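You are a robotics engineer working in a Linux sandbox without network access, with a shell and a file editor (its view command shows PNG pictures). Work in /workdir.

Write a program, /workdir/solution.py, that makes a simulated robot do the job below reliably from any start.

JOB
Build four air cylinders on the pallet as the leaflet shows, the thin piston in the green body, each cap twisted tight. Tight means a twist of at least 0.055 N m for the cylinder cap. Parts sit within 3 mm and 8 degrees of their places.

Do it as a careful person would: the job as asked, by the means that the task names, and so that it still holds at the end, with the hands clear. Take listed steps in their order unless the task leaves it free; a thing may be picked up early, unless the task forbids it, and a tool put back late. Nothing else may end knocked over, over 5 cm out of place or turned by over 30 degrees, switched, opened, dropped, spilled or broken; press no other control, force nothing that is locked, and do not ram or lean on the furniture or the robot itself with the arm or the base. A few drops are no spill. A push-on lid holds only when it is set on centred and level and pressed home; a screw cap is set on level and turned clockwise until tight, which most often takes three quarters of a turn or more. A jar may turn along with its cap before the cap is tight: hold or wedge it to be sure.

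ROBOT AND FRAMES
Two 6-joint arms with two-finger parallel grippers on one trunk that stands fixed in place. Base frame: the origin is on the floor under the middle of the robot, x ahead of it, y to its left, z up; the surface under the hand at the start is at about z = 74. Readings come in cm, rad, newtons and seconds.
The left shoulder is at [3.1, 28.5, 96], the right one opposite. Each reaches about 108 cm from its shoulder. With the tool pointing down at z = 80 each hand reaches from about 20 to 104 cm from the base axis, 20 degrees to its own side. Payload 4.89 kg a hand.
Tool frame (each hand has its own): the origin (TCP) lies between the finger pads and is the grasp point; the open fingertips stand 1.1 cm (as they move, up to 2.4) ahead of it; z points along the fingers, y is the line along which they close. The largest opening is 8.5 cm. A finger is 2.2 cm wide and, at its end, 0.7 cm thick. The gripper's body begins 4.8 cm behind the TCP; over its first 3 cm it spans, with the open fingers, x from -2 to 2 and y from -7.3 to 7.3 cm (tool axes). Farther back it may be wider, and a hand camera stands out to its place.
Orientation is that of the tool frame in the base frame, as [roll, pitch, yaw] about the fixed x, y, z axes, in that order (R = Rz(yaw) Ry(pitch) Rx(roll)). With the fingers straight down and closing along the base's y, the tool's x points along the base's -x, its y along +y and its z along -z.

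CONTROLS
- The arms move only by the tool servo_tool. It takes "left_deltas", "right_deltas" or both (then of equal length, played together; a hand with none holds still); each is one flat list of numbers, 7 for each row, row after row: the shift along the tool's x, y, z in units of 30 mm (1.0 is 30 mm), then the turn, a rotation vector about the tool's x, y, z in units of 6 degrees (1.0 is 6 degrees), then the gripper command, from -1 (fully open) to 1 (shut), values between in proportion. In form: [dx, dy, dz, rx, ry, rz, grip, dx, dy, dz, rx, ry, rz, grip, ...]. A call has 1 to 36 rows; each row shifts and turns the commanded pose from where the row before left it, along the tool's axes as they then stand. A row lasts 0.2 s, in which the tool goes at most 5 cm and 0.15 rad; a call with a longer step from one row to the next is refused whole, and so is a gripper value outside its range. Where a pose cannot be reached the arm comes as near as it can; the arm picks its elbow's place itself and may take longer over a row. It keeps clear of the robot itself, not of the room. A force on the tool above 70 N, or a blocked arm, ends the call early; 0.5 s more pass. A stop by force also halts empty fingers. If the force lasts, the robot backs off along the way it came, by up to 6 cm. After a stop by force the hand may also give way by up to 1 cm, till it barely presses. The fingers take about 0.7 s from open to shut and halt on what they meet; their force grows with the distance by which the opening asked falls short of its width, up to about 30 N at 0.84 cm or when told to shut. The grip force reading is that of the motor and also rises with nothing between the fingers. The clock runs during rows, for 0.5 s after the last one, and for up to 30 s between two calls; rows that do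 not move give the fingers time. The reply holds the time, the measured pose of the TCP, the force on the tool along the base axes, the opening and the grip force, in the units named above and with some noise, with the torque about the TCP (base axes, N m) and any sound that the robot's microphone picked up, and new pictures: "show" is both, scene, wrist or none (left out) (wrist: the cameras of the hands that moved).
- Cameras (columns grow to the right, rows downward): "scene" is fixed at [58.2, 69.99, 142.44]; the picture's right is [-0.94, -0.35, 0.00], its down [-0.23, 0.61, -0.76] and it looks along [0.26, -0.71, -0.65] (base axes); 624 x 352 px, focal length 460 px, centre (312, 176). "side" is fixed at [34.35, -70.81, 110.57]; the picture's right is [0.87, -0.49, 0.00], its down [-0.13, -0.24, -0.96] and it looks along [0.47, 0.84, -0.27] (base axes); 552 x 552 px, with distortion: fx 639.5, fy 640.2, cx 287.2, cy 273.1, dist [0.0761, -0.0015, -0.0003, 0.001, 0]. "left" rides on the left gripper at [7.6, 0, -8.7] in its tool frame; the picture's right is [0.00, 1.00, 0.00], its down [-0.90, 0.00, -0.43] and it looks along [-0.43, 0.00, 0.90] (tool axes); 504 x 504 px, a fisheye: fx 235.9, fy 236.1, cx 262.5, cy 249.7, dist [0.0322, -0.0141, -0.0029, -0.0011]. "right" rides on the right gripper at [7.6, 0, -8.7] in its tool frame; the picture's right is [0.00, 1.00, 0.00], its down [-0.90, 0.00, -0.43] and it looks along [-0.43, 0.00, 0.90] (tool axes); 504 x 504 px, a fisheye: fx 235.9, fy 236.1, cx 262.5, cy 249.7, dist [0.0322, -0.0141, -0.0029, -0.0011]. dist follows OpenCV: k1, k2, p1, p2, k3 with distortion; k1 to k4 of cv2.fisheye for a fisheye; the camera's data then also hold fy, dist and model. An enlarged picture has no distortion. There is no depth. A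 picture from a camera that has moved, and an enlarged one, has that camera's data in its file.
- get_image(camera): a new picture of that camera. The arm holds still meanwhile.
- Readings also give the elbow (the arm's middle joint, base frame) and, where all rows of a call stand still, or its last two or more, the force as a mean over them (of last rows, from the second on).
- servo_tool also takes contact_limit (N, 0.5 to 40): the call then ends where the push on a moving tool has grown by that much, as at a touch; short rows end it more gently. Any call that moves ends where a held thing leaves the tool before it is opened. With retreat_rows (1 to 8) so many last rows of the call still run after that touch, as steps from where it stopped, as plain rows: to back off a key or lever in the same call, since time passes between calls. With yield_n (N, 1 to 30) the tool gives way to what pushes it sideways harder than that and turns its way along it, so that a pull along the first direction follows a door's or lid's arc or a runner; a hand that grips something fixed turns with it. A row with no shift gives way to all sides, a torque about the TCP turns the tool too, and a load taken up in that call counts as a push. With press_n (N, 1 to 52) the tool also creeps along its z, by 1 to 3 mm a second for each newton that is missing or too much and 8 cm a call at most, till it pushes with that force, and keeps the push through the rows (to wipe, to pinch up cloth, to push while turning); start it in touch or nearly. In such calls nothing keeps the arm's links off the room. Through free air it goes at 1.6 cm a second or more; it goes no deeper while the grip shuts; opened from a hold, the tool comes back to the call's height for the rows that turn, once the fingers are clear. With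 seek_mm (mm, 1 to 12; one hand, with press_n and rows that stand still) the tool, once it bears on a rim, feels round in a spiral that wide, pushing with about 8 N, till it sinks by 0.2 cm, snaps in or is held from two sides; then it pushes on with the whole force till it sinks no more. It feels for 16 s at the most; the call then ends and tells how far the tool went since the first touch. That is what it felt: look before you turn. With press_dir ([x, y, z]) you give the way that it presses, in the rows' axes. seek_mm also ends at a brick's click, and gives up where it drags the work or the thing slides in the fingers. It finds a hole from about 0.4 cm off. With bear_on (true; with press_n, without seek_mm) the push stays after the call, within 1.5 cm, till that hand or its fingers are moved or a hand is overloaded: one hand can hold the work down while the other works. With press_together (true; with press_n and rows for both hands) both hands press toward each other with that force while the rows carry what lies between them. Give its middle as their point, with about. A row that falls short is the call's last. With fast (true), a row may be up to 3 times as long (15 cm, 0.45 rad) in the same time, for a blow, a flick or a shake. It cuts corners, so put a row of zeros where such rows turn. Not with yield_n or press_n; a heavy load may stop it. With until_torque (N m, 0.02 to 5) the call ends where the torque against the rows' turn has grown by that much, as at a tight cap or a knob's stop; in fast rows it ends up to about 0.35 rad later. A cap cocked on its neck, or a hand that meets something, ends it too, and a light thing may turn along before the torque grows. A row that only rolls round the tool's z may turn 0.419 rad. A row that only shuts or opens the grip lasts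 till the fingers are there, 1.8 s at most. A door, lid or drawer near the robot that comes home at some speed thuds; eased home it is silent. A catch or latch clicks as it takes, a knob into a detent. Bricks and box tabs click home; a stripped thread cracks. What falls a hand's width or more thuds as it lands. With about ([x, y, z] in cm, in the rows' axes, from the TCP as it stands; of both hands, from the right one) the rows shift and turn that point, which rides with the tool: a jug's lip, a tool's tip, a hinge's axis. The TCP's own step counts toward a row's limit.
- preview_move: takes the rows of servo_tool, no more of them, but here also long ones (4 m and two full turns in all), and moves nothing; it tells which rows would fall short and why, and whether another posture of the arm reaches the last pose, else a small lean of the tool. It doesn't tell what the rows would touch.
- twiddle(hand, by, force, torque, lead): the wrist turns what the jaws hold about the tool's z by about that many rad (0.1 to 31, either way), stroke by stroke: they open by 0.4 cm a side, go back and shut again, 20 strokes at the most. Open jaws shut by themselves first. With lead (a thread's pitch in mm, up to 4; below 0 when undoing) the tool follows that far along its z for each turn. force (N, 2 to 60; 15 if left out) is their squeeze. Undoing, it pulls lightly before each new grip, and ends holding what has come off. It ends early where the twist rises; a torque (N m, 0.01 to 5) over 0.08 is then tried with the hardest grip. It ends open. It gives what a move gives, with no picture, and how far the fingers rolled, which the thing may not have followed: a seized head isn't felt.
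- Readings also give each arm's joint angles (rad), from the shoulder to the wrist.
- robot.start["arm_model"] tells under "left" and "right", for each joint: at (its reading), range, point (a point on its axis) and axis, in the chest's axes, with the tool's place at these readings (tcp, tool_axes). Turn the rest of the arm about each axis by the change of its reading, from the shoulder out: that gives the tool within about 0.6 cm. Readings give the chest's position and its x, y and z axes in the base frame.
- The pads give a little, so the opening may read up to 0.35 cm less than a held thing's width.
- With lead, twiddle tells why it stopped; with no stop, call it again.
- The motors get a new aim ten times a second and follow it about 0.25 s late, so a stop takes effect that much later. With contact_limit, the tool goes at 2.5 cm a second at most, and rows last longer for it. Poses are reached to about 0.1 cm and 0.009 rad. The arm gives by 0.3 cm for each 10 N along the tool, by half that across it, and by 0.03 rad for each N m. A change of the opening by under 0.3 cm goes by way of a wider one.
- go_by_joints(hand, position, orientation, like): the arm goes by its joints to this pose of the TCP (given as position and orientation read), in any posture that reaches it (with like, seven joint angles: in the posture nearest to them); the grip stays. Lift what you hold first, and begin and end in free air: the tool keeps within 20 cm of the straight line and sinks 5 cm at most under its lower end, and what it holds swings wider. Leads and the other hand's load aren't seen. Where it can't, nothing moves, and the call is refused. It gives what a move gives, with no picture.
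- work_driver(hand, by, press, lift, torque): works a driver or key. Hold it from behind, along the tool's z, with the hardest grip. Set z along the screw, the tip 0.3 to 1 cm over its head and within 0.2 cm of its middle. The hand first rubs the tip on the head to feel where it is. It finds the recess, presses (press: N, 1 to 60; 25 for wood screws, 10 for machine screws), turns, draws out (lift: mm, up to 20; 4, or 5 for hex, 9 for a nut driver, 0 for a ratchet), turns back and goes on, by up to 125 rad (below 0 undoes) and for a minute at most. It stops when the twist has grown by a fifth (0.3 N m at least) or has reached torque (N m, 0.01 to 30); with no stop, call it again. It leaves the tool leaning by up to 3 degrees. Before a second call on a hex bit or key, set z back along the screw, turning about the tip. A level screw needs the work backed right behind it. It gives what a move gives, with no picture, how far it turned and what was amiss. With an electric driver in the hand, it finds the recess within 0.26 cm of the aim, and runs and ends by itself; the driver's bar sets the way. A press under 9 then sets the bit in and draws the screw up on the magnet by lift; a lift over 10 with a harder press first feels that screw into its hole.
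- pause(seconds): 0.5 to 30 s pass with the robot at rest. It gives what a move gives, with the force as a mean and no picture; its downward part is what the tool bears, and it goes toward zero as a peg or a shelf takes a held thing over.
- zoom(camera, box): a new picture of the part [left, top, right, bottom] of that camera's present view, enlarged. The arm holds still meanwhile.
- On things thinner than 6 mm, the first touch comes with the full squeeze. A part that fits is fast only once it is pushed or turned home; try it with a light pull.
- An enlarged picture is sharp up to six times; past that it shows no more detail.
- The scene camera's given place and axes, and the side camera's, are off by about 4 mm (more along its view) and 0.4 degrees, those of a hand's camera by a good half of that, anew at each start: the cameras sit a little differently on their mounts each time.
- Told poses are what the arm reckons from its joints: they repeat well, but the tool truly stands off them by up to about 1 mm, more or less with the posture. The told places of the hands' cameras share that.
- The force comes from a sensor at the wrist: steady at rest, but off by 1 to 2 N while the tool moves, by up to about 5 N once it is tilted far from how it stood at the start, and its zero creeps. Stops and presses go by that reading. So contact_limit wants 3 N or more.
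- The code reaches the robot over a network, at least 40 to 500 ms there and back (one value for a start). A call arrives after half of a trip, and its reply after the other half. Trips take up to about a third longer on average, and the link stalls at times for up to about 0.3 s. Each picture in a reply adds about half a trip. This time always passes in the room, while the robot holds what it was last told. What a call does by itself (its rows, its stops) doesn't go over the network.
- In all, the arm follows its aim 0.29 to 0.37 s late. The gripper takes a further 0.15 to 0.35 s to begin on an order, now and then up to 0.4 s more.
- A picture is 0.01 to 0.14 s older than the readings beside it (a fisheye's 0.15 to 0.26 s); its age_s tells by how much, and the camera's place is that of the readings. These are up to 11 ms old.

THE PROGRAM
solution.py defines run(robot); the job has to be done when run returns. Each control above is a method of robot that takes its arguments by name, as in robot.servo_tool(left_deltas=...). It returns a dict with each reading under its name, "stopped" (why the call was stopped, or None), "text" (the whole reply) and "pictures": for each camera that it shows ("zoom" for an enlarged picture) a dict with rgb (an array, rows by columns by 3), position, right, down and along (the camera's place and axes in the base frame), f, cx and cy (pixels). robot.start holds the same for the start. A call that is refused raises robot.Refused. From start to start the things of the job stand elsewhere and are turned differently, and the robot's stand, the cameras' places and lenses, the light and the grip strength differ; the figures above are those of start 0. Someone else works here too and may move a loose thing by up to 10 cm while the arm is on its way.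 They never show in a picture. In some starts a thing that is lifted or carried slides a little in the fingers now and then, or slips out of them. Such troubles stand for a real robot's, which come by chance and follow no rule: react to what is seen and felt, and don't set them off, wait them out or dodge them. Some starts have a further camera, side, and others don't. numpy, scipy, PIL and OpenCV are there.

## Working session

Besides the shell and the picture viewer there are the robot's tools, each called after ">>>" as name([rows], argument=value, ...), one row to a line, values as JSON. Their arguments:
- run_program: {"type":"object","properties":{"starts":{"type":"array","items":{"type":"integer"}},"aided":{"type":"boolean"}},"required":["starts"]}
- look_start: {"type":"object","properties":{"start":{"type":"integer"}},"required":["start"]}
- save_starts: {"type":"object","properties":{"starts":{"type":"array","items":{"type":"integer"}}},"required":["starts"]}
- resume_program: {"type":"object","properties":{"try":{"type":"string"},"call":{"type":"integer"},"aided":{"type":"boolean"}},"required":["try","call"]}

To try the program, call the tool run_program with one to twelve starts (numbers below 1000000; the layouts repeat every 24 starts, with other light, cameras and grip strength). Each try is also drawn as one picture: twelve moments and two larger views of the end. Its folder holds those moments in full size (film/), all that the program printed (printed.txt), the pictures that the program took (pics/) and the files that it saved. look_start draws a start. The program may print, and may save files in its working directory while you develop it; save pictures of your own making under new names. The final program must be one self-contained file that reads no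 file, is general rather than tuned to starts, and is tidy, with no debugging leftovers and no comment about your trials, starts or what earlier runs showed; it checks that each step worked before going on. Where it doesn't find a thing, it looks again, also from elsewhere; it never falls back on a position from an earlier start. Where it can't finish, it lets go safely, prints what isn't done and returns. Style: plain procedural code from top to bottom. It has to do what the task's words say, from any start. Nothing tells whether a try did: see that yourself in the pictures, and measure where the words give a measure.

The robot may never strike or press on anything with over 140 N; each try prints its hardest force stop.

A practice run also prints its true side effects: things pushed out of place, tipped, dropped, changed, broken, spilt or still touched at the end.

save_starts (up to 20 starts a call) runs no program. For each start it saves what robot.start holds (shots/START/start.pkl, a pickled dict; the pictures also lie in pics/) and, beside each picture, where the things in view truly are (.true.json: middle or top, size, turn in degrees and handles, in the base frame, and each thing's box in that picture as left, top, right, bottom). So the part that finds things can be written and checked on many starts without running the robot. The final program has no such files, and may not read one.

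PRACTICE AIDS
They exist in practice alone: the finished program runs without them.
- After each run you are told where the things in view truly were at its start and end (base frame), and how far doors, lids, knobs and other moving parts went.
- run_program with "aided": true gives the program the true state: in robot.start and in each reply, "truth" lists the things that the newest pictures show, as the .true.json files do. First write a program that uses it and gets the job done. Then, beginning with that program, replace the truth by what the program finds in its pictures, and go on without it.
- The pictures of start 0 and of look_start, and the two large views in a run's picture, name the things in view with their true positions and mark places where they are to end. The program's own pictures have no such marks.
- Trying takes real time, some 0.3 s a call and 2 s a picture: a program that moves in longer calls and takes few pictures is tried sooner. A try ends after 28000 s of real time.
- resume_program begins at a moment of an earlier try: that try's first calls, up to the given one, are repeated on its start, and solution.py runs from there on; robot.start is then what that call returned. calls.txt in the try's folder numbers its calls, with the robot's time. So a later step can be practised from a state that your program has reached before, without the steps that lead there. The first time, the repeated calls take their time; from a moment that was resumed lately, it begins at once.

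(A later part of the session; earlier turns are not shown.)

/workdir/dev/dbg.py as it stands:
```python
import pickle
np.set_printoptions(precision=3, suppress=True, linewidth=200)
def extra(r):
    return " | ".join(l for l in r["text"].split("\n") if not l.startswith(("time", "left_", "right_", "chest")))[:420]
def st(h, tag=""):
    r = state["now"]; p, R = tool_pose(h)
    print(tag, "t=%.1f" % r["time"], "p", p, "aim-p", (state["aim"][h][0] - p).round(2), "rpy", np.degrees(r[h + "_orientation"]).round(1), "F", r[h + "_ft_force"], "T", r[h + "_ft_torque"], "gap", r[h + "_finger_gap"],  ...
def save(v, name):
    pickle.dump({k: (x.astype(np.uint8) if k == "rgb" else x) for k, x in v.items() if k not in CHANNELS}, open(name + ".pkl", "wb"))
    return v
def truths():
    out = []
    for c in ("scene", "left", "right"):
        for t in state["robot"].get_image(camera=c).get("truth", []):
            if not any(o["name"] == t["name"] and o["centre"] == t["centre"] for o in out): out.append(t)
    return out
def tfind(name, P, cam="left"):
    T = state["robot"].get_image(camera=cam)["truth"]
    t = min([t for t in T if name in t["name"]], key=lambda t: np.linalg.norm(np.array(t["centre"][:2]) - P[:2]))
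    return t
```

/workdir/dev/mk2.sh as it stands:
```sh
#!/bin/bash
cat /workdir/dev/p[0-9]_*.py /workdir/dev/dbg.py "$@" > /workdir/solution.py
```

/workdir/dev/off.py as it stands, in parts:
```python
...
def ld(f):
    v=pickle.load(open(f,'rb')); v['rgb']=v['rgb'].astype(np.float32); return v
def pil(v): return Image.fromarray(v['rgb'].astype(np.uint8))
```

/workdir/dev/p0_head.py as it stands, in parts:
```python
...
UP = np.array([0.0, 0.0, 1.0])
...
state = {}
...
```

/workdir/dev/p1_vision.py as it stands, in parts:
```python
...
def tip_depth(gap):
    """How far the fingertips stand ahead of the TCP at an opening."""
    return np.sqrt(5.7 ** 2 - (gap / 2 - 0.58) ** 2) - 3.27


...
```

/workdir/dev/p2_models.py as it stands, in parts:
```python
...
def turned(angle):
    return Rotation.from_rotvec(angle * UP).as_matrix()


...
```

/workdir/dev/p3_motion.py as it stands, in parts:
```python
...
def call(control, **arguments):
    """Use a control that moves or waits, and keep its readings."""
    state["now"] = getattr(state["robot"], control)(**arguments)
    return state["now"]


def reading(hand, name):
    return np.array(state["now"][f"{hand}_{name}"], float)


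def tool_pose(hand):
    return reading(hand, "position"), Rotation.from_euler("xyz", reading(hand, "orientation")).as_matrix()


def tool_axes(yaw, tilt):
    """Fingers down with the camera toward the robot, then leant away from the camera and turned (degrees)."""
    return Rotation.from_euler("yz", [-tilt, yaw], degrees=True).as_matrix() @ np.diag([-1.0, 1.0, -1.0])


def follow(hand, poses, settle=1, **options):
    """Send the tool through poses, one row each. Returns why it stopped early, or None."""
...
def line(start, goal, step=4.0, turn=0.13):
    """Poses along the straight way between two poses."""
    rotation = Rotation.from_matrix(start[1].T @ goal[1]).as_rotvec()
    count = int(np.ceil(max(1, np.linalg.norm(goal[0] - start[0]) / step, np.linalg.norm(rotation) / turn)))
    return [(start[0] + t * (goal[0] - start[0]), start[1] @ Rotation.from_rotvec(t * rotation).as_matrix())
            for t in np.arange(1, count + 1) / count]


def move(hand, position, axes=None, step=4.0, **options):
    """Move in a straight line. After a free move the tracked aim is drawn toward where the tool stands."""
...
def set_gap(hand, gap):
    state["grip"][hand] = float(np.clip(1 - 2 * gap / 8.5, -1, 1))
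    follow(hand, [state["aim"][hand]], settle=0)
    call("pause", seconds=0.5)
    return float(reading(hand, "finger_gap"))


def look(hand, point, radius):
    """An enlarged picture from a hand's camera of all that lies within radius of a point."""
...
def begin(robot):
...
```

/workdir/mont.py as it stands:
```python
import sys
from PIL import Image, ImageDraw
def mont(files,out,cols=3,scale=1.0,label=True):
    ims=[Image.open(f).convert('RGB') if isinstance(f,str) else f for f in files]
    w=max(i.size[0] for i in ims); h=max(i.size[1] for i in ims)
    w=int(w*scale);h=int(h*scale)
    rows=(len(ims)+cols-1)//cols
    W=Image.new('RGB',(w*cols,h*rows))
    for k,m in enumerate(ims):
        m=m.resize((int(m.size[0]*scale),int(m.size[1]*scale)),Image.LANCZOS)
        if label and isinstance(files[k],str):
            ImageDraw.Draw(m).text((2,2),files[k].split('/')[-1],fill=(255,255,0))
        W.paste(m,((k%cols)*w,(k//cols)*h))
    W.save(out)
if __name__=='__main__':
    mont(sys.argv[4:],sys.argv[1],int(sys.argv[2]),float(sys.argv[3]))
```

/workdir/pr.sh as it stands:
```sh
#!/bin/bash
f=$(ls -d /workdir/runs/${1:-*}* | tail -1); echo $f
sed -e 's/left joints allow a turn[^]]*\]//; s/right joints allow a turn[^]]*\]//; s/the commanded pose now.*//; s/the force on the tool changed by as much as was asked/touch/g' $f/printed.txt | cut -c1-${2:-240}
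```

View /workdir/m.png

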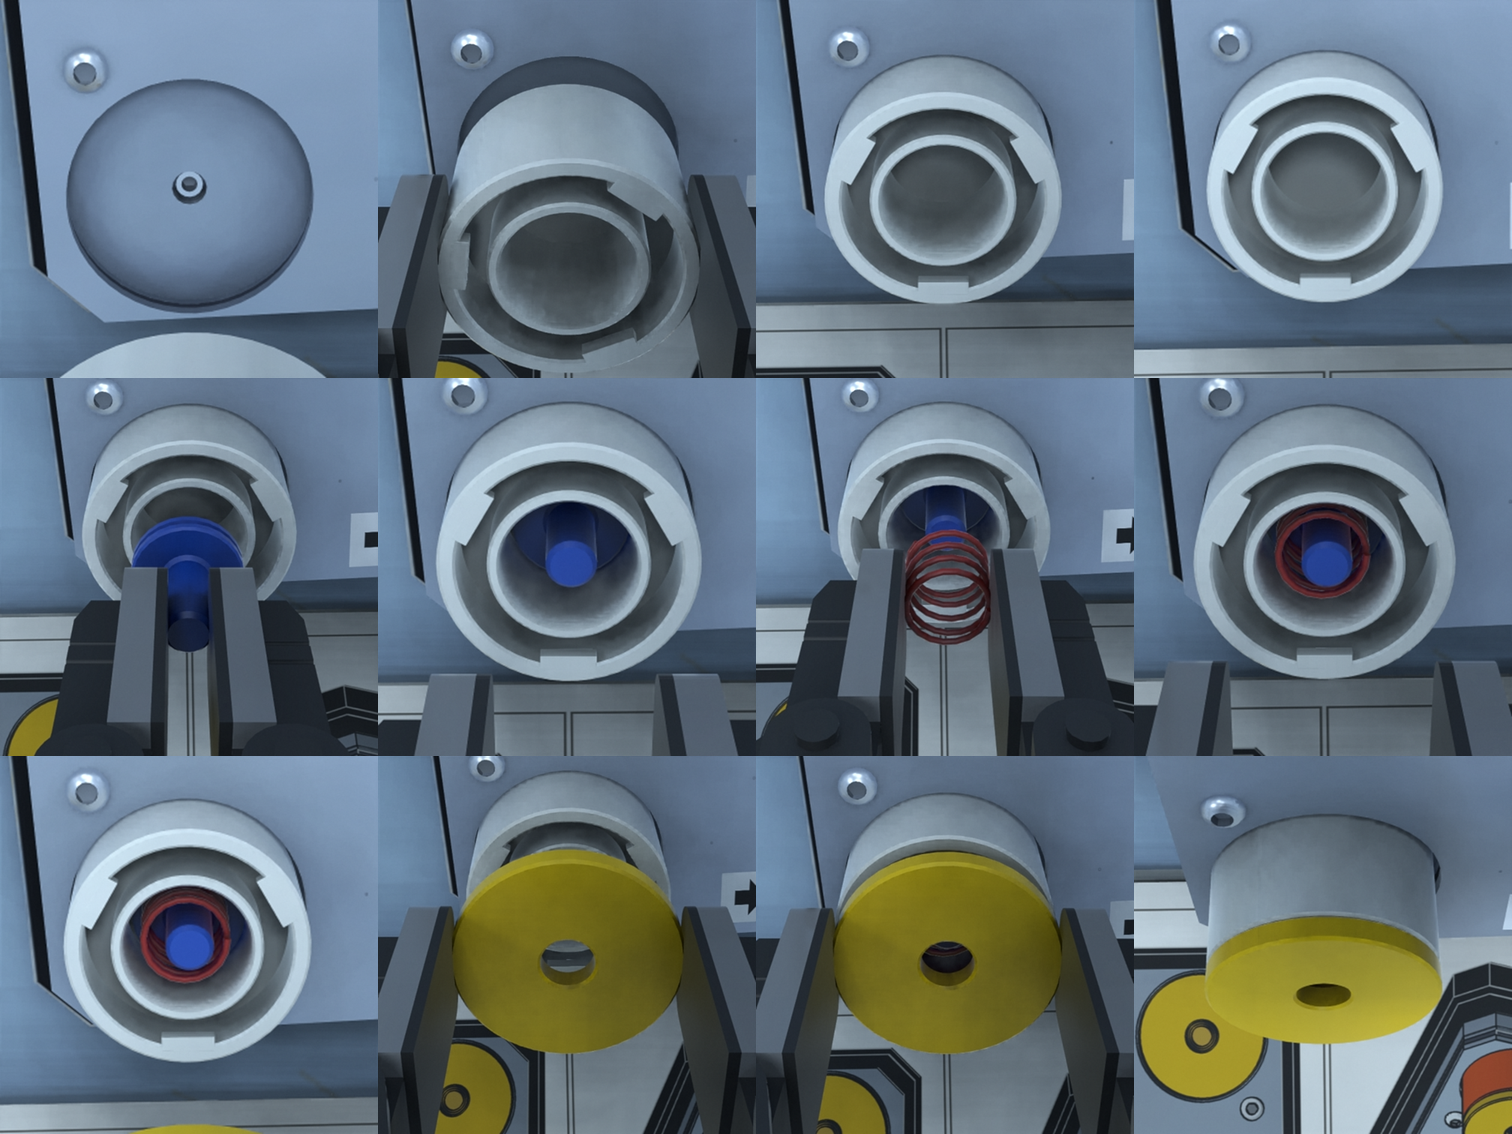

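```bash
cd /workdir && grep -n "" runs/011_start2/calls.txt | sed -n '96,112p' | cut -c1-200; ./pr.sh 011 | sed -n '78,92p' | grep -v None | cut -c1-200
cd dev && cat > e8.py <<'E'
def rel(h,B):
    T=state['robot'].get_image(camera=h)['truth']; T=[t for t in T if np.linalg.norm(np.array(t['centre'][:2])-B[:2])<1]
    b=[t for t in T if 'body' in t['name']][0]; c=[t for t in T if 'cap' in t['name']]
    return 'body %s %.0f cap %s %.0f tilt %s rel %.0f'%(b['centre'],b['yaw'],c[0]['centre'],c[0]['yaw'],c[0]['tilt'],(c[0]['yaw']-b['yaw'])%120) if c else 'body %s %.0f'%(b['centre'],b['yaw'])
def brief(h,tag,B):
    r=state['now']; print(tag,'z %.2f'%r[h+'_position'][2],'yaw %.0f'%np.degrees(r[h+'_orientation'][2]),'F',r[h+'_ft_force'],'Tz',r[h+'_ft_torque'][2],'gap',r[h+'_finger_gap'],rel(h,B),extra(r)[:100])
def run(robot):
    begin(robot); h='left'; state['grip'][h]=.29; B=np.array([84.2,8.04,77.41]); brief(h,'start',B); print(robot.start['text'])
    for n,k in ((5,5),(10,2),(14,2),(18,2),(22,2),(26,2),(30,2)):
        for i in range(k):
            follow(h,line(state['aim'][h],(state['aim'][h][0],turned(-.17)@state['aim'][h][1]),turn=.04),settle=0,press_n=n); brief(h,'press %d'%n,B)
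    save(look(h,B+UP*2.5,3.2),'cap_on')
    move(h,state['aim'][h][0]+UP*3,step=.3); brief(h,'lift',B)
    save(look(h,B+UP*4.5,4.2),'lifted')
E
./mk2.sh x.py e8.py
```

```text
96:96 104.1 s servo_tool
97:97 104.2 s zoom
98:98 106.4 s servo_tool
99:99 106.5 s zoom
100:100 107.9 s servo_tool
101:101 109.2 s servo_tool
102:102 109.3 s zoom
103:103 110.7 s servo_tool
104:104 112.2 s servo_tool
105:105 112.3 s zoom
106:106 113.9 s servo_tool
107:107 114.0 s get_image
108:108 115.5 s servo_tool
109:109 115.6 s get_image
110:110 117.2 s servo_tool
111:111 117.3 s get_image
112:112 118.8 s servo_tool
turned t=118.8 p [84.26  8.02 82.29] aim-p [0. 0. 0.] rpy [179.9   0.  141.1] F [-0.7, -0.5, 4.1] T [0.1, -0.04, 0.0] gap 4.02 gf 29.0 
[('wide-bor', [84.3, 8.0, 78.7], -65.0), ('coil spr', [84.4, 7.9, 78.9], -129.0), ('wide pis', [84.3, 8.0, 78.8], 103.0), ('cylinder', [84.3, 8.0, 80.0], -42.0)]
turned t=120.5 p [84.26  8.02 82.28] aim-p [0. 0. 0.] rpy [179.9   0.2 131.2] F [-0.6, 0.5, 5.8] T [0.05, 0.09, 0.01] gap 4.02 gf 29.5 
[('wide-bor', [84.3, 8.0, 78.7], -72.0), ('coil spr', [84.4, 7.9, 78.9], -136.0), ('wide pis', [84.3, 8.0, 78.8], 96.0), ('cylinder', [84.3, 8.0, 80.0], -52.0)]
turned t=122.1 p [84.25  8.03 82.28] aim-p [0. 0. 0.] rpy [180.    0.  121.8] F [-0.3, -0.1, 4.0] T [0.06, 0.03, 0.0] gap 4.02 gf 29.4 
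[('wide-bor', [84.3, 8.0, 78.7], -80.0), ('coil spr', [84.3, 7.9, 78.9], -144.0), ('wide pis', [84.3, 8.0, 78.8], 88.0), ('cylinder', [84.3, 8.0, 80.0], -61.0)]
turned t=123.8 p [84.25  8.03 82.28] aim-p [0. 0. 0.] rpy [179.8   0.2 111.7] F [-1.1, 0.0, 5.4] T [0.05, 0.04, 0.0] gap 4.02 gf 29.2 
[('wide-bor', [84.3, 8.0, 78.7], -87.0), ('coil spr', [84.3, 7.9, 78.9], -151.0), ('wide pis', [84.3, 8.0, 78.8], 80.0), ('cylinder', [84.3, 8.0, 80.0], -71.0)]
turned t=125.4 p [84.27  8.04 82.27] aim-p [0. 0. 0.] rpy [179.9   0.2 102.3] F [-0.8, 0.1, 5.8] T [0.03, 0.02, 0.01] gap 4.02 gf 29.6 
[('wide-bor', [84.3, 8.0, 78.7], -96.0), ('coil spr', [84.3, 7.9, 78.9], -160.0), ('wide pis', [84.3, 8.0, 78.8], 72.0), ('cylinder', [84.3, 8.0, 80.0], -80.0)]
```

>>> resume_program(try="011_start2", call=104, aided=true)

```text
start 2: the program ran to its end; ended at 148 s after 41 calls; force stops 0; side effects: ac cap0 is still touched; ac body2 is still touched; picture: runs/012_start2/film.png
truly, at the start (base frame, cm): assembly pallet middle [80.6, 13.6, 76.0], turned 3.0 degrees; wide-bore cylinder body middle [69.5, 33.7, 75.2], turned 104.0 degrees; wide piston middle [83.9, 32.2, 75.0], turned 144.0 degrees; coil spring middle [64.4, 4.6, 74.7], turned -112.0 degrees; narrow-bore cylinder body middle [78.3, 32.1, 75.1], turned -61.0 degrees; thin piston middle [71.0, 22.1, 75.0], turned -83.0 degrees; coil spring middle [70.0, 12.6, 74.7], turned -34.0 degrees; wide-bore cylinder body middle [65.3, 22.0, 75.2], turned -36.0 degrees; wide piston middle [78.3, 41.2, 75.0], turned 141.0 degrees; coil spring middle [69.8, 1.5, 74.7], turned -129.0 degrees; wide-bore cylinder body middle [63.3, 35.5, 75.2], turned -82.0 degrees; wide piston middle [67.4, 8.3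, 75.0], turned 108.0 degrees; coil spring middle [62.3, 14.9, 74.7], turned 66.0 degrees; cylinder cap middle [67.9, -4.4, 74.4], turned -3.0 degrees; cylinder cap middle [85.1, -7.2, 74.4], turned 101.0 degrees; cylinder cap middle [75.6, -4.1, 74.4], turned -94.0 degrees
truly, at the end (base frame, cm): assembly pallet middle [80.6, 13.6, 76.0], turned 3.0 degrees; wide-bore cylinder body middle [69.5, 33.7, 75.2], turned 104.0 degrees; wide piston middle [83.9, 32.2, 75.0], turned 144.0 degrees; coil spring middle [64.4, 4.6, 74.7], turned -112.0 degrees; narrow-bore cylinder body middle [78.3, 32.1, 75.1], turned -61.0 degrees; thin piston middle [71.0, 22.1, 75.0], turned -83.0 degrees; coil spring middle [70.0, 12.6, 74.7], turned -34.0 degrees; wide-bore cylinder body middle [84.2, 8.1, 80.9], turned 178.0 degrees; wide piston middle [78.3, 41.2, 75.0], turned 141.0 degrees; coil spring middle [84.2, 8.1, 81.1], turned 113.0 degrees; wide-bore cylinder body middle [63.3, 35.5, 75.2], turned -82.0 degrees; wide piston middle [84.2, 8.1, 81.0], turned -15.0 degrees; coil spring middle [62.3, 14.9, 74.7], turned 66.0 degrees; cylinder cap middle [84.2, 8.1, 82.1], turned -164.0 degrees; cylinder cap middle [85.1, -7.2, 74.4], turned 101.0 degrees; cylinder cap middle [75.6, -4.1, 74.4], turned -94.0 degrees
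z 82.25 yaw 122 F [0.1, -0.3, 8.9] Tz 0.01 gap 4.02 body [84.3, 8.1, 78.7] -79 cap [84.3, 8.1, 79.9] -61 tilt 0 rel 18 left joints allow a turn about the tool's z of: [2.269, -3.84]
press 10 z 82.24 yaw 112 F [0.3, -0.4, 10.7] Tz 0.01 gap 4.02 body [84.3, 8.0, 78.7] -89 cap [84.3, 8.0, 79.9] -71 tilt 0 rel 18 left joints allow a turn about the tool's z of: [2.094, -3.84]
press 14 z 82.24 yaw 102 F [-1.6, 0.2, 13.0] Tz 0.04 gap 4.02 body [84.3, 8.1, 78.7] -99 cap [84.3, 8.1, 79.9] -81 tilt 0 rel 18 left joints allow a turn about the tool's z of: [1.92, -4.014]
press 14 z 82.23 yaw 92 F [-1.2, -0.3, 14.0] Tz 0.02 gap 4.02 body [84.3, 8.0, 78.7] -109 cap [84.3, 8.0, 79.9] -90 tilt 0 rel 19 left joints allow a turn about the tool's z of: [1.745, -4.189]
press 18 z 82.22 yaw 83 F [-2.7, 0.6, 16.1] Tz 0.04 gap 4.02 body [84.3, 8.1, 78.7] -118 cap [84.3, 8.1, 79.9] -100 tilt 0 rel 18 left joints allow a turn about the tool's z of: [1.571, -4.363]
press 18 z 82.17 yaw 73 F [-2.6, 0.1, 16.5] Tz 0.04 gap 4.02 body [84.3, 8.0, 78.7] -127 cap [84.3, 8.0, 79.9] -109 tilt 0 rel 18 left joints allow a turn about the tool's z of: [1.396, -4.538]
press 22 z 82.01 yaw 63 F [-3.3, 2.4, 20.3] Tz 0.06 gap 4.02 body [84.3, 8.1, 78.7] -135 cap [84.3, 8.1, 79.9] -117 tilt 0 rel 18 left joints allow a turn about the tool's z of: [1.222, -4.712]
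press 22 z 81.97 yaw 54 F [-3.3, 0.9, 21.4] Tz 0.08 gap 4.02 body [84.3, 8.1, 78.7] -144 cap [84.3, 8.1, 79.9] -125 tilt 0 rel 19 left joints allow a turn about the tool's z of: [1.047, -4.887]
press 26 z 81.95 yaw 44 F [-5.0, 1.7, 26.5] Tz 0.1 gap 4.02 body [84.3, 8.1, 78.7] -153 cap [84.3, 8.1, 79.9] -135 tilt 0 rel 18 left joints allow a turn about the tool's z of: [0.873, -5.061]
press 26 z 81.95 yaw 34 F [-4.1, 0.8, 26.7] Tz 0.13 gap 4.02 body [84.3, 8.0, 78.7] -163 cap [84.3, 8.0, 79.9] -145 tilt 0 rel 18 left joints allow a turn about the tool's z of: [0.698, -5.236]
press 30 z 81.94 yaw 24 F [-5.7, 3.0, 30.9] Tz 0.14 gap 4.02 body [84.3, 8.0, 78.7] -173 cap [84.3, 8.1, 79.9] -154 tilt 0 rel 19 left joints allow a turn about the tool's z of: [0.524, -5.411]
press 30 z 81.78 yaw 14 F [-0.9, -0.4, 17.3] Tz 0.0 gap 3.98 body [84.3, 8.0, 78.7] 178 cap [84.3, 8.0, 80.0] -164 tilt 0 rel 18 left joints allow a turn about the tool's z of: [0.349, -5.585]
lift z 83.25 yaw 14 F [0.0, -0.5, -1.1] Tz -0.01 gap 4.02 body [84.2, 8.1, 80.9] 178 cap [84.2, 8.1, 82.1] -164 tilt 0 rel 18 left joints allow a turn about the tool's z of: [0.349, -5.585]
```

```bash
cd /workdir && ./pr.sh 012 | head -30; cd dev; python3 - <<'E'
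from off import *
D='../runs/012_start2/'
mont([pil(ld(D+n+'.pkl')) for n in 'cap_on lifted'.split()],'../m.png',2,.8)
E
```

```text
/workdir/runs/012_start2
start z 82.63 yaw 180 F [-0.2, -0.1, 0.9] Tz 0.0 gap 4.02 body [84.2, 8.0, 78.7] -60 cap [84.3, 8.1, 80.3] -3 tilt 0 rel 57  | stopped in row 5 (left hand): the 
time: 112.2
left_position: [84.24, 8.04, 82.63]
left_orientation: [3.138, 0.0, 3.138]
left_ft_force: [-0.2, -0.1, 0.9]
left_ft_torque: [0.01, -0.03, 0.0]
left_finger_gap: 4.02
left_gripper_force: 29.3
left_joint angles: [0.253, 1.037, 0.0, 0.813, 1.85, 1.574, 0.25]
left_elbow: [41.22, 32.19, 117.61]
right_position: [51.95, -21.18, 105.2]
right_orientation: [-3.142, 0.002, 3.142]
right_ft_force: [0.2, -0.6, 0.3]
right_ft_torque: [0.09, 0.03, 0.01]
right_finger_gap: 8.5
right_gripper_force: 0.1
right_joint angles: [0.155, 0.01, 0.0, 1.794, 1.806, 1.571, 0.155]
right_elbow: [6.3, -41.2, 138.49]

chest position: [0.0, 0.01, 96.0]
chest axes: [[1.0, 0.0, 0.0], [0.0, 1.0, 0.0], [0.0, 0.0, 1.0]]
stopped in row 5 (left hand): touch; 
press 5 z 82.31 yaw 170 F [-0.6, -0.3, 4.9] Tz 0.01 gap 4.02 body [84.3, 8.0, 78.7] -62 cap [84.3, 8.0, 80.0] -13 tilt 0 rel 49 
press 5 z 82.31 yaw 160 F [-0.9, 0.5, 4.0] Tz 0.0 gap 4.02 body [84.3, 8.0, 78.7] -62 cap [84.3, 8.0, 80.0] -22 tilt 0 rel 40 
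press 5 z 82.29 yaw 151 F [-1.8, 0.0, 5.2] Tz 0.02 gap 4.02 body [84.3, 8.0, 78.7] -64 cap [84.3, 8.0, 80.0] -32 tilt 0 rel 32 
press 5 z 82.29 yaw 141 F [-0.5, 0.1, 4.9] Tz 0.01 gap 4.02 body [84.3, 8.0, 78.7] -69 cap [84.3, 8.0, 80.0] -42 tilt 0 rel 27 
press 5 z 82.26 yaw 131 F [0.0, 0.1, 5.9] Tz 0.01 gap 4.02 body [84.3, 8.0, 78.7] -77 cap [84.3, 8.0, 80.0] -52 tilt 0 rel 25 
press 10 z 82.25 yaw 122 F [0.1, -0.3, 8.9] Tz 0.01 gap 4.02 body [84.3, 8.1, 78.7] -79 cap [84.3, 8.1, 79.9] -61 tilt 0 rel 18 
press 10 z 82.24 yaw 112 F [0.3, -0.4, 10.7] Tz 0.01 gap 4.02 body [84.3, 8.0, 78.7] -89 cap [84.3, 8.0, 79.9] -71 tilt 0 rel 18 
```

View /workdir/m.png

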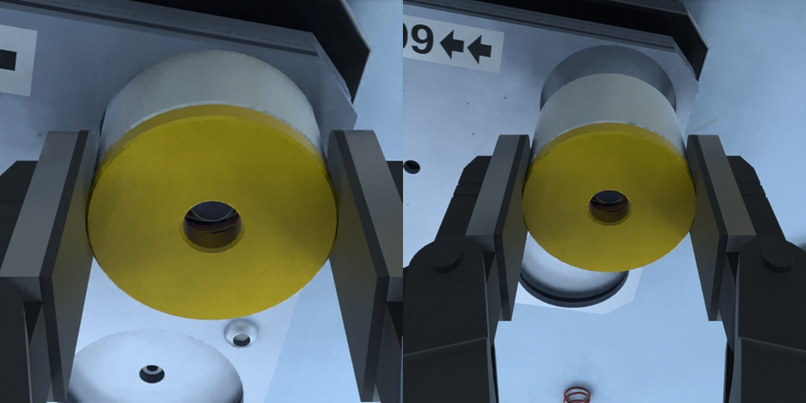

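```bash
cd /workdir/dev
sed -n '1,6p' e8.py >> x.py
cat >> x.py <<'E'
def spin(h,a,n,turn=.04,**k):
    if n: k['press_n']=n
    return follow(h,line(state['aim'][h],(state['aim'][h][0],turned(a)@state['aim'][h][1]),turn=turn),settle=0,**k)
E
sed -i 's/,extra(r)\[:100\])/,extra(r).split("]")[-1][:130])/' x.py
cat > e9.py <<'E'
def run(robot):
    begin(robot); h='left'; state['grip'][h]=.29; B=np.array([84.25,8.04,77.41]); brief(h,'start',B)
    for i in range(10): spin(h,-.087,10); brief(h,'grip 10',B)
    set_gap(h,5.2); move(h,[84.25,8.04,83.5],tool_axes(20,0)); set_gap(h,2.3); brief(h,'free',B)
    move(h,[84.25,8.04,82.0],step=.15,contact_limit=4); brief(h,'touch',B)
    for n in (10,15,20,25,30,40,50):
        for i in range(2): spin(h,-.1,n,.02); brief(h,'tips %d'%n,B)
    save(look(h,B+UP*2.5,3.2),'tips')
    for i in range(14): spin(h,.02,50,.01); brief(h,'undo 50',B)
    move(h,state['aim'][h][0]+UP*3,step=.3); brief(h,'lift',B)
E
./mk2.sh x.py e9.py
```

```text
(no output)
```

>>> resume_program(try="011_start2", call=104, aided=true)

```text
start 2: the program ran to its end; ended at 186 s after 90 calls; force stops 0; side effects: ac cap0 is still touched; picture: runs/013_start2/film.png
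truly, at the start (base frame, cm): assembly pallet middle [80.6, 13.6, 76.0], turned 3.0 degrees; wide-bore cylinder body middle [69.5, 33.7, 75.2], turned 104.0 degrees; wide piston middle [83.9, 32.2, 75.0], turned 144.0 degrees; coil spring middle [64.4, 4.6, 74.7], turned -112.0 degrees; narrow-bore cylinder body middle [78.3, 32.1, 75.1], turned -61.0 degrees; thin piston middle [71.0, 22.1, 75.0], turned -83.0 degrees; coil spring middle [70.0, 12.6, 74.7], turned -34.0 degrees; wide-bore cylinder body middle [65.3, 22.0, 75.2], turned -36.0 degrees; wide piston middle [78.3, 41.2, 75.0], turned 141.0 degrees; coil spring middle [69.8, 1.5, 74.7], turned -129.0 degrees; wide-bore cylinder body middle [63.3, 35.5, 75.2], turned -82.0 degrees; wide piston middle [67.4, 8.3, 75.0], turned 108.0 degrees; coil spring middle [62.3, 14.9, 74.7], turned 66.0 degrees; cylinder cap middle [67.9, -4.4, 74.4], turned -3.0 degrees; cylinder cap middle [85.1, -7.2, 74.4], turned 101.0 degrees; cylinder cap middle [75.6, -4.1, 74.4], turned -94.0 degrees
truly, at the end (base frame, cm): assembly pallet middle [80.8, 13.5, 76.0], turned 3.0 degrees; wide-bore cylinder body middle [69.5, 33.7, 75.2], turned 104.0 degrees; wide piston middle [83.9, 32.2, 75.0], turned 144.0 degrees; coil spring middle [64.4, 4.6, 74.7], turned -112.0 degrees; narrow-bore cylinder body middle [78.3, 32.1, 75.1], turned -61.0 degrees; thin piston middle [71.0, 22.1, 75.0], turned -83.0 degrees; coil spring middle [70.0, 12.6, 74.7], turned -34.0 degrees; wide-bore cylinder body middle [84.4, 8.0, 78.7], turned -138.0 degrees; wide piston middle [78.3, 41.2, 75.0], turned 141.0 degrees; coil spring middle [84.3, 8.1, 78.9], turned 157.0 degrees; wide-bore cylinder body middle [63.3, 35.5, 75.2],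 turned -82.0 degrees; wide piston middle [84.4, 8.0, 78.8], turned 30.0 degrees; coil spring middle [62.3, 14.9, 74.7], turned 66.0 degrees; cylinder cap middle [84.4, 8.0, 80.0], turned -114.0 degrees; cylinder cap middle [85.1, -7.2, 74.4], turned 101.0 degrees; cylinder cap middle [75.6, -4.1, 74.4], turned -94.0 degrees
.4, 8.0, 79.9] -113 tilt 1 rel 19 
tips 40 z 82.69 yaw 132 F [-6.3, 3.6, 40.3] Tz 0.1 gap 2.46 body [84.4, 8.0, 78.6] -138 cap [84.4, 8.0, 79.9] -118 tilt 0 rel 20 
tips 50 z 82.67 yaw 126 F [-8.0, 4.7, 50.6] Tz 0.14 gap 2.54 body [84.4, 8.0, 78.6] -144 cap [84.4, 8.0, 79.9] -124 tilt 1 rel 20 
tips 50 z 82.68 yaw 120 F [-5.3, 3.7, 49.4] Tz 0.11 gap 2.5 body [84.4, 8.0, 78.6] -149 cap [84.4, 8.0, 79.9] -130 tilt 1 rel 19 
undo 50 z 82.68 yaw 120 F [-6.6, 3.6, 50.6] Tz -0.07 gap 2.5 body [84.4, 8.0, 78.6] -149 cap [84.4, 8.0, 79.9] -129 tilt 1 rel 20 
undo 50 z 82.67 yaw 121 F [-7.5, 4.1, 51.1] Tz -0.03 gap 2.54 body [84.4, 7.9, 78.6] -148 cap [84.4, 7.9, 79.9] -128 tilt 1 rel 20 
undo 50 z 82.68 yaw 123 F [-7.5, 5.1, 51.7] Tz -0.05 gap 2.5 body [84.4, 7.9, 78.6] -147 cap [84.4, 7.9, 79.9] -127 tilt 1 rel 20 
undo 50 z 82.68 yaw 124 F [-5.3, 3.2, 48.7] Tz -0.06 gap 2.5 body [84.4, 7.9, 78.6] -147 cap [84.4, 7.9, 79.9] -126 tilt 1 rel 21 
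undo 50 z 82.68 yaw 125 F [-5.9, 1.9, 50.7] Tz -0.09 gap 2.5 body [84.4, 7.9, 78.6] -146 cap [84.4, 7.9, 79.9] -125 tilt 1 rel 21 
undo 50 z 82.68 yaw 126 F [-5.8, 3.8, 50.6] Tz -0.06 gap 2.5 body [84.4, 7.9, 78.6] -145 cap [84.4, 7.9, 79.9] -124 tilt 1 rel 21 
undo 50 z 82.68 yaw 127 F [-6.2, 2.0, 50.4] Tz -0.05 gap 2.54 body [84.4, 7.9, 78.6] -144 cap [84.4, 7.9, 79.9] -122 tilt 1 rel 22 
undo 50 z 82.68 yaw 128 F [-5.7, 3.0, 50.6] Tz -0.03 gap 2.5 body [84.5, 7.9, 78.6] -143 cap [84.4, 7.9, 79.9] -121 tilt 1 rel 22 
undo 50 z 82.68 yaw 129 F [-6.2, 1.6, 50.1] Tz -0.05 gap 2.54 body [84.5, 7.9, 78.6] -142 cap [84.4, 7.9, 79.9] -120 tilt 1 rel 22 
undo 50 z 82.70 yaw 131 F [-5.6, 3.3, 50.2] Tz -0.06 gap 2.5 body [84.5, 7.9, 78.6] -142 cap [84.5, 7.9, 79.9] -119 tilt 1 rel 23 
undo 50 z 82.70 yaw 132 F [-5.8, 1.7, 50.9] Tz -0.1 gap 2.54 body [84.5, 7.9, 78.6] -141 cap [84.5, 7.9, 79.9] -118 tilt 1 rel 23 
undo 50 z 82.70 yaw 133 F [-5.7, 2.6, 49.6] Tz -0.05 gap 2.54 body [84.5, 7.9, 78.6] -140 cap [84.5, 7.9, 79.9] -117 tilt 1 rel 23 
undo 50 z 82.70 yaw 134 F [-6.0, 2.5, 49.8] Tz -0.06 gap 2.54 body [84.5, 7.9, 78.6] -139 cap [84.5, 7.9, 79.9] -115 tilt 1 rel 24 
undo 50 z 82.70 yaw 135 F [-6.3, 1.3, 49.7] Tz -0.12 gap 2.54 body [84.5, 7.9, 78.6] -138 cap [84.5, 7.9, 79.9] -114 tilt 1 rel 24 
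lift z 82.79 yaw 135 F [0.2, -0.8, 0.1] Tz -0.02 gap 2.26 body [84.4, 8.0, 78.7] -138 cap [84.4, 8.0, 80.0] -114 tilt 0 rel 24  | stopped in row 11 (left hand): the held thing left the tool; the commanded pose is now the measured one
```

```bash
cd /workdir && ./pr.sh 013 | head -18
```

```text
/workdir/runs/013_start2
start z 82.63 yaw 180 F [-0.2, -0.1, 0.9] Tz 0.0 gap 4.02 body [84.2, 8.0, 78.7] -60 cap [84.3, 8.1, 80.3] -3 tilt 0 rel 57  | stopped in row 5 (left hand): touch; 
grip 10 z 82.31 yaw 175 F [-1.7, 0.2, 7.4] Tz 0.01 gap 4.02 body [84.3, 8.0, 78.7] -60 cap [84.3, 8.0, 80.0] -8 tilt 0 rel 52 
grip 10 z 82.29 yaw 170 F [-1.9, 0.1, 11.7] Tz 0.0 gap 4.02 body [84.3, 8.0, 78.7] -60 cap [84.3, 8.0, 80.0] -12 tilt 0 rel 48 
grip 10 z 82.29 yaw 165 F [-0.7, -0.3, 10.5] Tz 0.01 gap 4.02 body [84.3, 8.0, 78.7] -60 cap [84.3, 8.0, 80.0] -18 tilt 0 rel 42 
grip 10 z 82.29 yaw 160 F [-0.2, 0.1, 8.6] Tz 0.03 gap 4.02 body [84.3, 8.0, 78.7] -61 cap [84.3, 8.0, 80.0] -23 tilt 0 rel 38 
grip 10 z 82.28 yaw 155 F [-1.1, -0.1, 10.1] Tz 0.01 gap 4.02 body [84.3, 8.0, 78.7] -62 cap [84.3, 8.0, 80.0] -27 tilt 0 rel 35 
grip 10 z 82.27 yaw 150 F [-1.8, 1.0, 11.3] Tz 0.01 gap 4.02 body [84.3, 8.0, 78.7] -63 cap [84.3, 8.0, 79.9] -33 tilt 0 rel 30 
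grip 10 z 82.27 yaw 145 F [-0.8, 0.2, 10.3] Tz 0.02 gap 4.02 body [84.3, 8.1, 78.7] -64 cap [84.3, 8.0, 79.9] -38 tilt 0 rel 26 
grip 10 z 82.27 yaw 140 F [-0.5, 0.0, 10.0] Tz 0.01 gap 4.02 body [84.3, 8.1, 78.7] -65 cap [84.3, 8.0, 79.9] -42 tilt 0 rel 23 
grip 10 z 82.26 yaw 135 F [-1.0, -0.4, 10.3] Tz 0.02 gap 4.02 body [84.3, 8.1, 78.7] -67 cap [84.3, 8.1, 79.9] -47 tilt 0 rel 20 
grip 10 z 82.27 yaw 130 F [-1.1, 0.2, 8.5] Tz 0.02 gap 4.02 body [84.3, 8.1, 78.7] -72 cap [84.3, 8.1, 79.9] -52 tilt 0 rel 20 
free z 82.93 yaw -160 F [-0.5, -0.5, -0.9] Tz -0.01 gap 2.26 body [84.3, 8.1, 78.7] -72 cap [84.3, 8.1, 80.0] -52 tilt 0 rel 20 
touch z 82.81 yaw -160 F [-0.4, -0.1, 0.9] Tz -0.01 gap 2.26 body [84.3, 8.1, 78.7] -72 cap [84.3, 8.1, 80.0] -52 tilt 0 rel 20  | stopped in row 4 (left hand): touch; 
tips 10 z 82.78 yaw -166 F [-2.0, 0.1, 10.2] Tz 0.02 gap 2.26 body [84.3, 8.1, 78.7] -78 cap [84.3, 8.1, 79.9] -58 tilt 0 rel 20 
tips 10 z 82.78 yaw -172 F [-2.7, 0.5, 10.7] Tz 0.03 gap 2.26 body [84.3, 8.1, 78.7] -83 cap [84.3, 8.1, 79.9] -64 tilt 0 rel 19 
tips 15 z 82.77 yaw -177 F [-3.5, 1.1, 15.7] Tz 0.03 gap 2.3 body [84.3, 8.0, 78.7] -89 cap [84.3, 8.0, 79.9] -69 tilt 0 rel 20 
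tips 15 z 82.77 yaw 177 F [-4.0, 1.2, 16.1] Tz 0.05 gap 2.3 body [84.3, 8.1, 78.7] -95 cap [84.3, 8.1, 79.9] -75 tilt 0 rel 20 
```

```bash
cd /workdir/dev && ../pr.sh 013 | sed -n '19,26p'; grep -n "" ../runs/013_start2/calls.txt | sed -n '120,168p' | tr '\n' ';'; cat >> x.py <<'E'
def tz(h,s=1.0):
    call('pause',seconds=s); return reading(h,'ft_torque')[2]
def gauge(h,B,top,seq):
    "lift by the cap, hold the body with the other hand, measure twist"
    o='right'
    move(h,tool_pose(h)[0]+UP*1.5); R=tool_axes(0,0); move(h,[B[0],B[1],top+4.5],R); set_gap(h,5.2)
    T=[t for t in state['robot'].get_image(camera=h)['truth'] if 'cap' in t['name'] and t['centre'][2]>77][0]; c=np.array(T['centre'])
    move(h,[c[0],c[1],top-.3+tip_depth(4)],step=.8); set_gap(h,3); move(h,[c[0],c[1],90],step=1); move(h,[66,4,95]); brief(h,'carried',np.array([66,4]))
    foot=tool_pose(h)[0]-UP*(tip_depth(4)-.3+2.93)
    Ro=np.array([[0,-1,0],[0,0,1],[-1,0,0.]]); set_gap(o,7)
    print(move(o,[66,-22,100])); print(move(o,foot+[0,-10,.7],Ro)); print(move(o,foot+[0,-1.2,.7],step=1)); set_gap(o,3); st(o,'holder'); st(h,'left')
    print('zero',[tz(h) for i in range(3)])
    for a,n in seq:
        out=[]
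        for i in range(n):
            spin(h,np.radians(a),0); ex=extra(state['now']).split(']')[-1]; t=tz(h); out.append('%.1f:%.2f/%.2f%s'%(np.degrees(reading(h,'orientation')[2])%360-180,t,reading(o,'ft_torque')[2],ex+extra(state['now']).split(']')[-1]))
        print(a,' '.join(out)); print('   ',rel(h,np.array([66,4])))
E
cat > e10.py <<'E'
def run(robot):
    begin(robot); h='left'; state['grip'][h]=1-2*2.3/8.5; B=np.array([84.35,8.04,77.41]); brief(h,'start',B)
    move(h,tool_pose(h)[0]+UP*.2,step=.1)
    gauge(h,B,80.35,[(.7,14),(2,6),(-2,6),(-.7,14),(-1,12),(-2,10)])
E
./mk2.sh x.py e10.py
```

```text
tips 20 z 82.76 yaw 171 F [-5.1, 0.9, 18.9] Tz 0.01 gap 2.3 body [84.3, 8.1, 78.7] -99 cap [84.3, 8.1, 79.9] -80 tilt 0 rel 19 
tips 20 z 82.76 yaw 166 F [-4.6, 0.7, 21.8] Tz 0.05 gap 2.3 body [84.3, 8.0, 78.7] -105 cap [84.3, 8.0, 79.9] -86 tilt 0 rel 19 
tips 25 z 82.74 yaw 160 F [-5.7, 2.0, 24.7] Tz 0.07 gap 2.3 body [84.4, 8.0, 78.6] -111 cap [84.4, 8.0, 79.9] -91 tilt 0 rel 20 
tips 25 z 82.74 yaw 154 F [-6.1, 1.7, 24.8] Tz 0.07 gap 2.3 body [84.4, 8.0, 78.6] -116 cap [84.4, 8.0, 79.9] -96 tilt 0 rel 20 
tips 30 z 82.73 yaw 149 F [-5.3, 1.7, 29.5] Tz 0.06 gap 2.38 body [84.4, 8.0, 78.6] -121 cap [84.4, 8.0, 79.9] -102 tilt 0 rel 19 
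tips 30 z 82.73 yaw 143 F [-4.4, 1.7, 29.5] Tz 0.07 gap 2.38 body [84.4, 8.0, 78.6] -127 cap [84.4, 8.0, 79.9] -108 tilt 0 rel 19 
tips 40 z 82.72 yaw 137 F [-7.0, 4.1, 39.7] Tz 0.09 gap 2.42 body [84.4, 8.0, 78.6] -132 cap [84.4, 8.0, 79.9] -113 tilt 1 rel 19 
tips 40 z 82.69 yaw 132 F [-6.3, 3.6, 40.3] Tz 0.1 gap 2.46 body [84.4, 8.0, 78.6] -138 cap [84.4, 8.0, 79.9] -118 tilt 0 rel 20 
120:120 122.7 s servo_tool;121:121 122.8 s get_image;122:122 124.1 s servo_tool;123:123 124.2 s get_image;124:124 125.6 s servo_tool;125:125 125.7 s get_image;126:126 127.1 s servo_tool;127:127 127.2 s get_image;128:128 128.9 s servo_tool;129:129 130.0 s pause;130:130 132.9 s servo_tool;131:131 134.4 s servo_tool;132:132 135.5 s pause;133:133 135.6 s get_image;134:134 137.2 s servo_tool;135:135 137.3 s get_image;136:136 139.0 s servo_tool;137:137 139.1 s get_image;138:138 140.9 s servo_tool;139:139 141.0 s get_image;140:140 142.7 s servo_tool;141:141 142.8 s get_image;142:142 144.6 s servo_tool;143:143 144.7 s get_image;144:144 146.6 s servo_tool;145:145 146.7 s get_image;146:146 148.4 s servo_tool;147:147 148.5 s get_image;148:148 150.3 s servo_tool;149:149 150.4 s get_image;150:150 152.1 s servo_tool;151:151 152.2 s get_image;152:152 154.0 s servo_tool;153:153 154.1 s get_image;154:154 155.8 s servo_tool;155:155 155.9 s get_image;156:156 157.7 s servo_tool;157:157 157.8 s get_image;158:158 159.5 s servo_tool;159:159 159.6 s get_image;160:160 161.4 s servo_tool;161:161 161.5 s get_image;162:162 163.4 s servo_tool;163:163 163.6 s get_image;164:164 163.7 s zoom;165:165 164.8 s servo_tool;166:166 164.9 s get_image;167:167 166.1 s servo_tool;168:168 166.2 s get_image;
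```

>>> resume_program(try="013_start2", call=159, aided=true)

```text
start 2: the program ran to its end; ended at 348 s after 155 calls; force stops 0; side effects: ac cap0 is still touched; picture: runs/014_start2/film.png
truly, at the start (base frame, cm): assembly pallet middle [80.6, 13.6, 76.0], turned 3.0 degrees; wide-bore cylinder body middle [69.5, 33.7, 75.2], turned 104.0 degrees; wide piston middle [83.9, 32.2, 75.0], turned 144.0 degrees; coil spring middle [64.4, 4.6, 74.7], turned -112.0 degrees; narrow-bore cylinder body middle [78.3, 32.1, 75.1], turned -61.0 degrees; thin piston middle [71.0, 22.1, 75.0], turned -83.0 degrees; coil spring middle [70.0, 12.6, 74.7], turned -34.0 degrees; wide-bore cylinder body middle [65.3, 22.0, 75.2], turned -36.0 degrees; wide piston middle [78.3, 41.2, 75.0], turned 141.0 degrees; coil spring middle [69.8, 1.5, 74.7], turned -129.0 degrees; wide-bore cylinder body middle [63.3, 35.5, 75.2], turned -82.0 degrees; wide piston middle [67.4, 8.3, 75.0], turned 108.0 degrees; coil spring middle [62.3, 14.9, 74.7], turned 66.0 degrees; cylinder cap middle [67.9, -4.4, 74.4], turned -3.0 degrees; cylinder cap middle [85.1, -7.2, 74.4], turned 101.0 degrees; cylinder cap middle [75.6, -4.1, 74.4], turned -94.0 degrees
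truly, at the end (base frame, cm): assembly pallet middle [80.7, 13.6, 76.0], turned 3.0 degrees; wide-bore cylinder body middle [69.5, 33.7, 75.2], turned 104.0 degrees; wide piston middle [83.9, 32.2, 75.0], turned 144.0 degrees; coil spring middle [64.4, 4.6, 74.7], turned -112.0 degrees; narrow-bore cylinder body middle [78.3, 32.1, 75.1], turned -61.0 degrees; thin piston middle [71.0, 22.1, 75.0], turned -83.0 degrees; coil spring middle [70.0, 12.6, 74.7], turned -34.0 degrees; wide-bore cylinder body middle [66.1, 4.0, 91.4], turned -156.0 degrees; wide piston middle [78.3, 41.2, 75.0], turned 141.0 degrees; wide-bore cylinder body middle [63.3, 35.5, 75.2], turned -82.0 degrees; wide piston middle [66.1, 4.0, 91.5], turned 12.0 degrees; coil spring middle [62.3, 14.9, 74.7], turned 66.0 degrees; cylinder cap middle [66.1, 4.0, 92.7], turned -125.0 degrees; cylinder cap middle [85.1, -7.2, 74.4], turned 101.0 degrees; cylinder cap middle [75.6, -4.1, 74.4], turned -94.0 degrees; cylinder cap middle [69.2, -12.0, 74.4], turned -21.0 degrees
start z 82.70 yaw 131 F [-6.1, 3.5, 40.2] Tz 0.08 gap 2.46 body [84.4, 8.0, 78.6] -138 cap [84.4, 8.0, 79.9] -118 tilt 0 rel 20 taken
carried z 95.04 yaw 162 F [0.0, -0.4, -1.1] Tz -0.02 gap 3.98 body [66.0, 4.0, 91.4] -123 cap [66.0, 4.0, 92.7] -92 tilt 0 rel 31 
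None
None
None
holder t=186.7 p [66.01 -6.2  91.08] aim-p [-0.04  5.44 -0.13] rpy [ 128.5   87.9 -143.4] F [-0.6, 0.0, 0.4] T [-0.13, 0.03, -0.13] gap 3.04 gf 0.1 
left t=186.7 p [66.02  4.04 94.99] aim-p [-0.04 -0.01  0.03] rpy [-179.9   -0.3  162.4] F [-0.2, -1.1, -0.3] T [0.17, -0.03, -0.01] gap 3.98 gf 29.3 
zero [np.float64(-0.02), np.float64(-0.01), np.float64(-0.01)]
0.7 -17.2:-0.01/-0.11 -16.5:-0.01/-0.16 -15.6:-0.01/-0.15 -15.1:0.00/-0.17 -14.2:-0.01/-0.23 -13.7:0.00/-0.21 -13.1:0.00/-0.18 -12.1:-0.01/-0.14 -11.6:-0.01/-0.18 -10.7:-0.02/-0.16 -10.2:0.00/-0.11 -9.5:0.00/-0.17 -8.6:-0.01/-0.15 -8.1:-0.01/-0.15
    body [66.1, 4.0, 91.4] -114 cap [66.1, 4.0, 92.7] -83 tilt 0 rel 31
2 -6.0:0.00/-0.18 -3.9:-0.01/-0.22 -2.2:-0.01/-0.16 0.1:0.00/-0.14 2.0:0.00/-0.13 4.1:-0.01/-0.12
    body [66.1, 4.1, 91.4] -101 cap [66.1, 4.1, 92.7] -71 tilt 0 rel 30
-2 2.0:0.00/-0.14 -0.0:0.00/-0.21 -2.0:-0.01/-0.14 -3.9:-0.01/-0.20 -6.1:-0.01/-0.15 -7.8:-0.01/-0.17
    body [66.1, 4.0, 91.4] -113 cap [66.1, 4.0, 92.7] -83 tilt 0 rel 30
-0.7 -8.7:0.00/-0.13 -9.2:0.00/-0.15 -10.1:-0.01/-0.12 -10.6:-0.01/-0.11 -11.2:-0.01/-0.14 -12.2:0.00/-0.14 -12.7:0.01/-0.14 -13.6:-0.01/-0.15 -14.1:-0.01/-0.14 -14.7:-0.01/-0.13 -15.7:0.00/-0.11 -16.2:0.00/-0.14 -17.1:-0.01/-0.17 -17.6:-0.01/-0.17
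    body [66.1, 4.0, 91.4] -123 cap [66.1, 4.0, 92.7] -93 tilt 0 rel 30
-1 -18.8:-0.01/-0.14 -19.8:0.00/-0.14 -20.8:0.00/-0.17 -21.7:-0.01/-0.17 -22.7:-0.01/-0.18 -23.7:0.00/-0.13 -24.7:-0.01/-0.14 -25.7:0.00/-0.16 -26.7:0.00/-0.17 -27.7:0.00/-0.16 -28.7:0.00/-0.12 -29.7:0.00/-0.11
    body [66.1, 4.0, 91.4] -136 cap [66.1, 4.0, 92.7] -105 tilt 0 rel 31
-2 -31.9:-0.02/-0.16 -33.7:-0.01/-0.10 -35.8:0.00/-0.07 -37.9:0.00/-0.14 -39.6:0.00/-0.16 -41.9:0.00/-0.12 -43.6:0.00/-0.11 -45.6:-0.01/-0.06 -47.7:-0.01/-0.08 -49.9:-0.03/-0.08
    body [66.1, 4.0, 91.4] -156 cap [66.1, 4.0, 92.7] -125 tilt 0 rel 31
```

```bash
cd /workdir/dev && python3 - <<'E'
s=open('x.py').read()
s=s.replace("move(h,tool_pose(h)[0]+UP*1.5); R=tool_axes(0,0);","g=tool_pose(h)[0]+UP*1.5\n    while move(h,g,step=.5): print('again')\n    R=tool_axes(0,0);")
s=s.replace("Ro=np.array([[0,-1,0],[0,0,1],[-1,0,0.]]);","Ro=tool_axes(35,80); d=Ro[:,2];")
s=s.replace("print(move(o,foot+[0,-10,.7],Ro)); print(move(o,foot+[0,-1.2,.7],step=1));","print(move(o,foot+[0,0,.5]-12*d,Ro)); print(move(o,foot+[0,0,.5]-1.4*d,step=1));")
s=s.replace("move(h,[66,4,95]);","move(h,[72,0,97]);").replace("np.array([66,4])","np.array([72,0])").replace("move(o,[66,-22,100])","move(o,[52,-20,100])")
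s=s.replace("brief(h,'carried'","move(h,[72,0,97],tool_axes(-90,0)); brief(h,'carried'")
open('x.py','w').write(s)
E
./mk2.sh x.py e10.py
```

```text
(no output)
```

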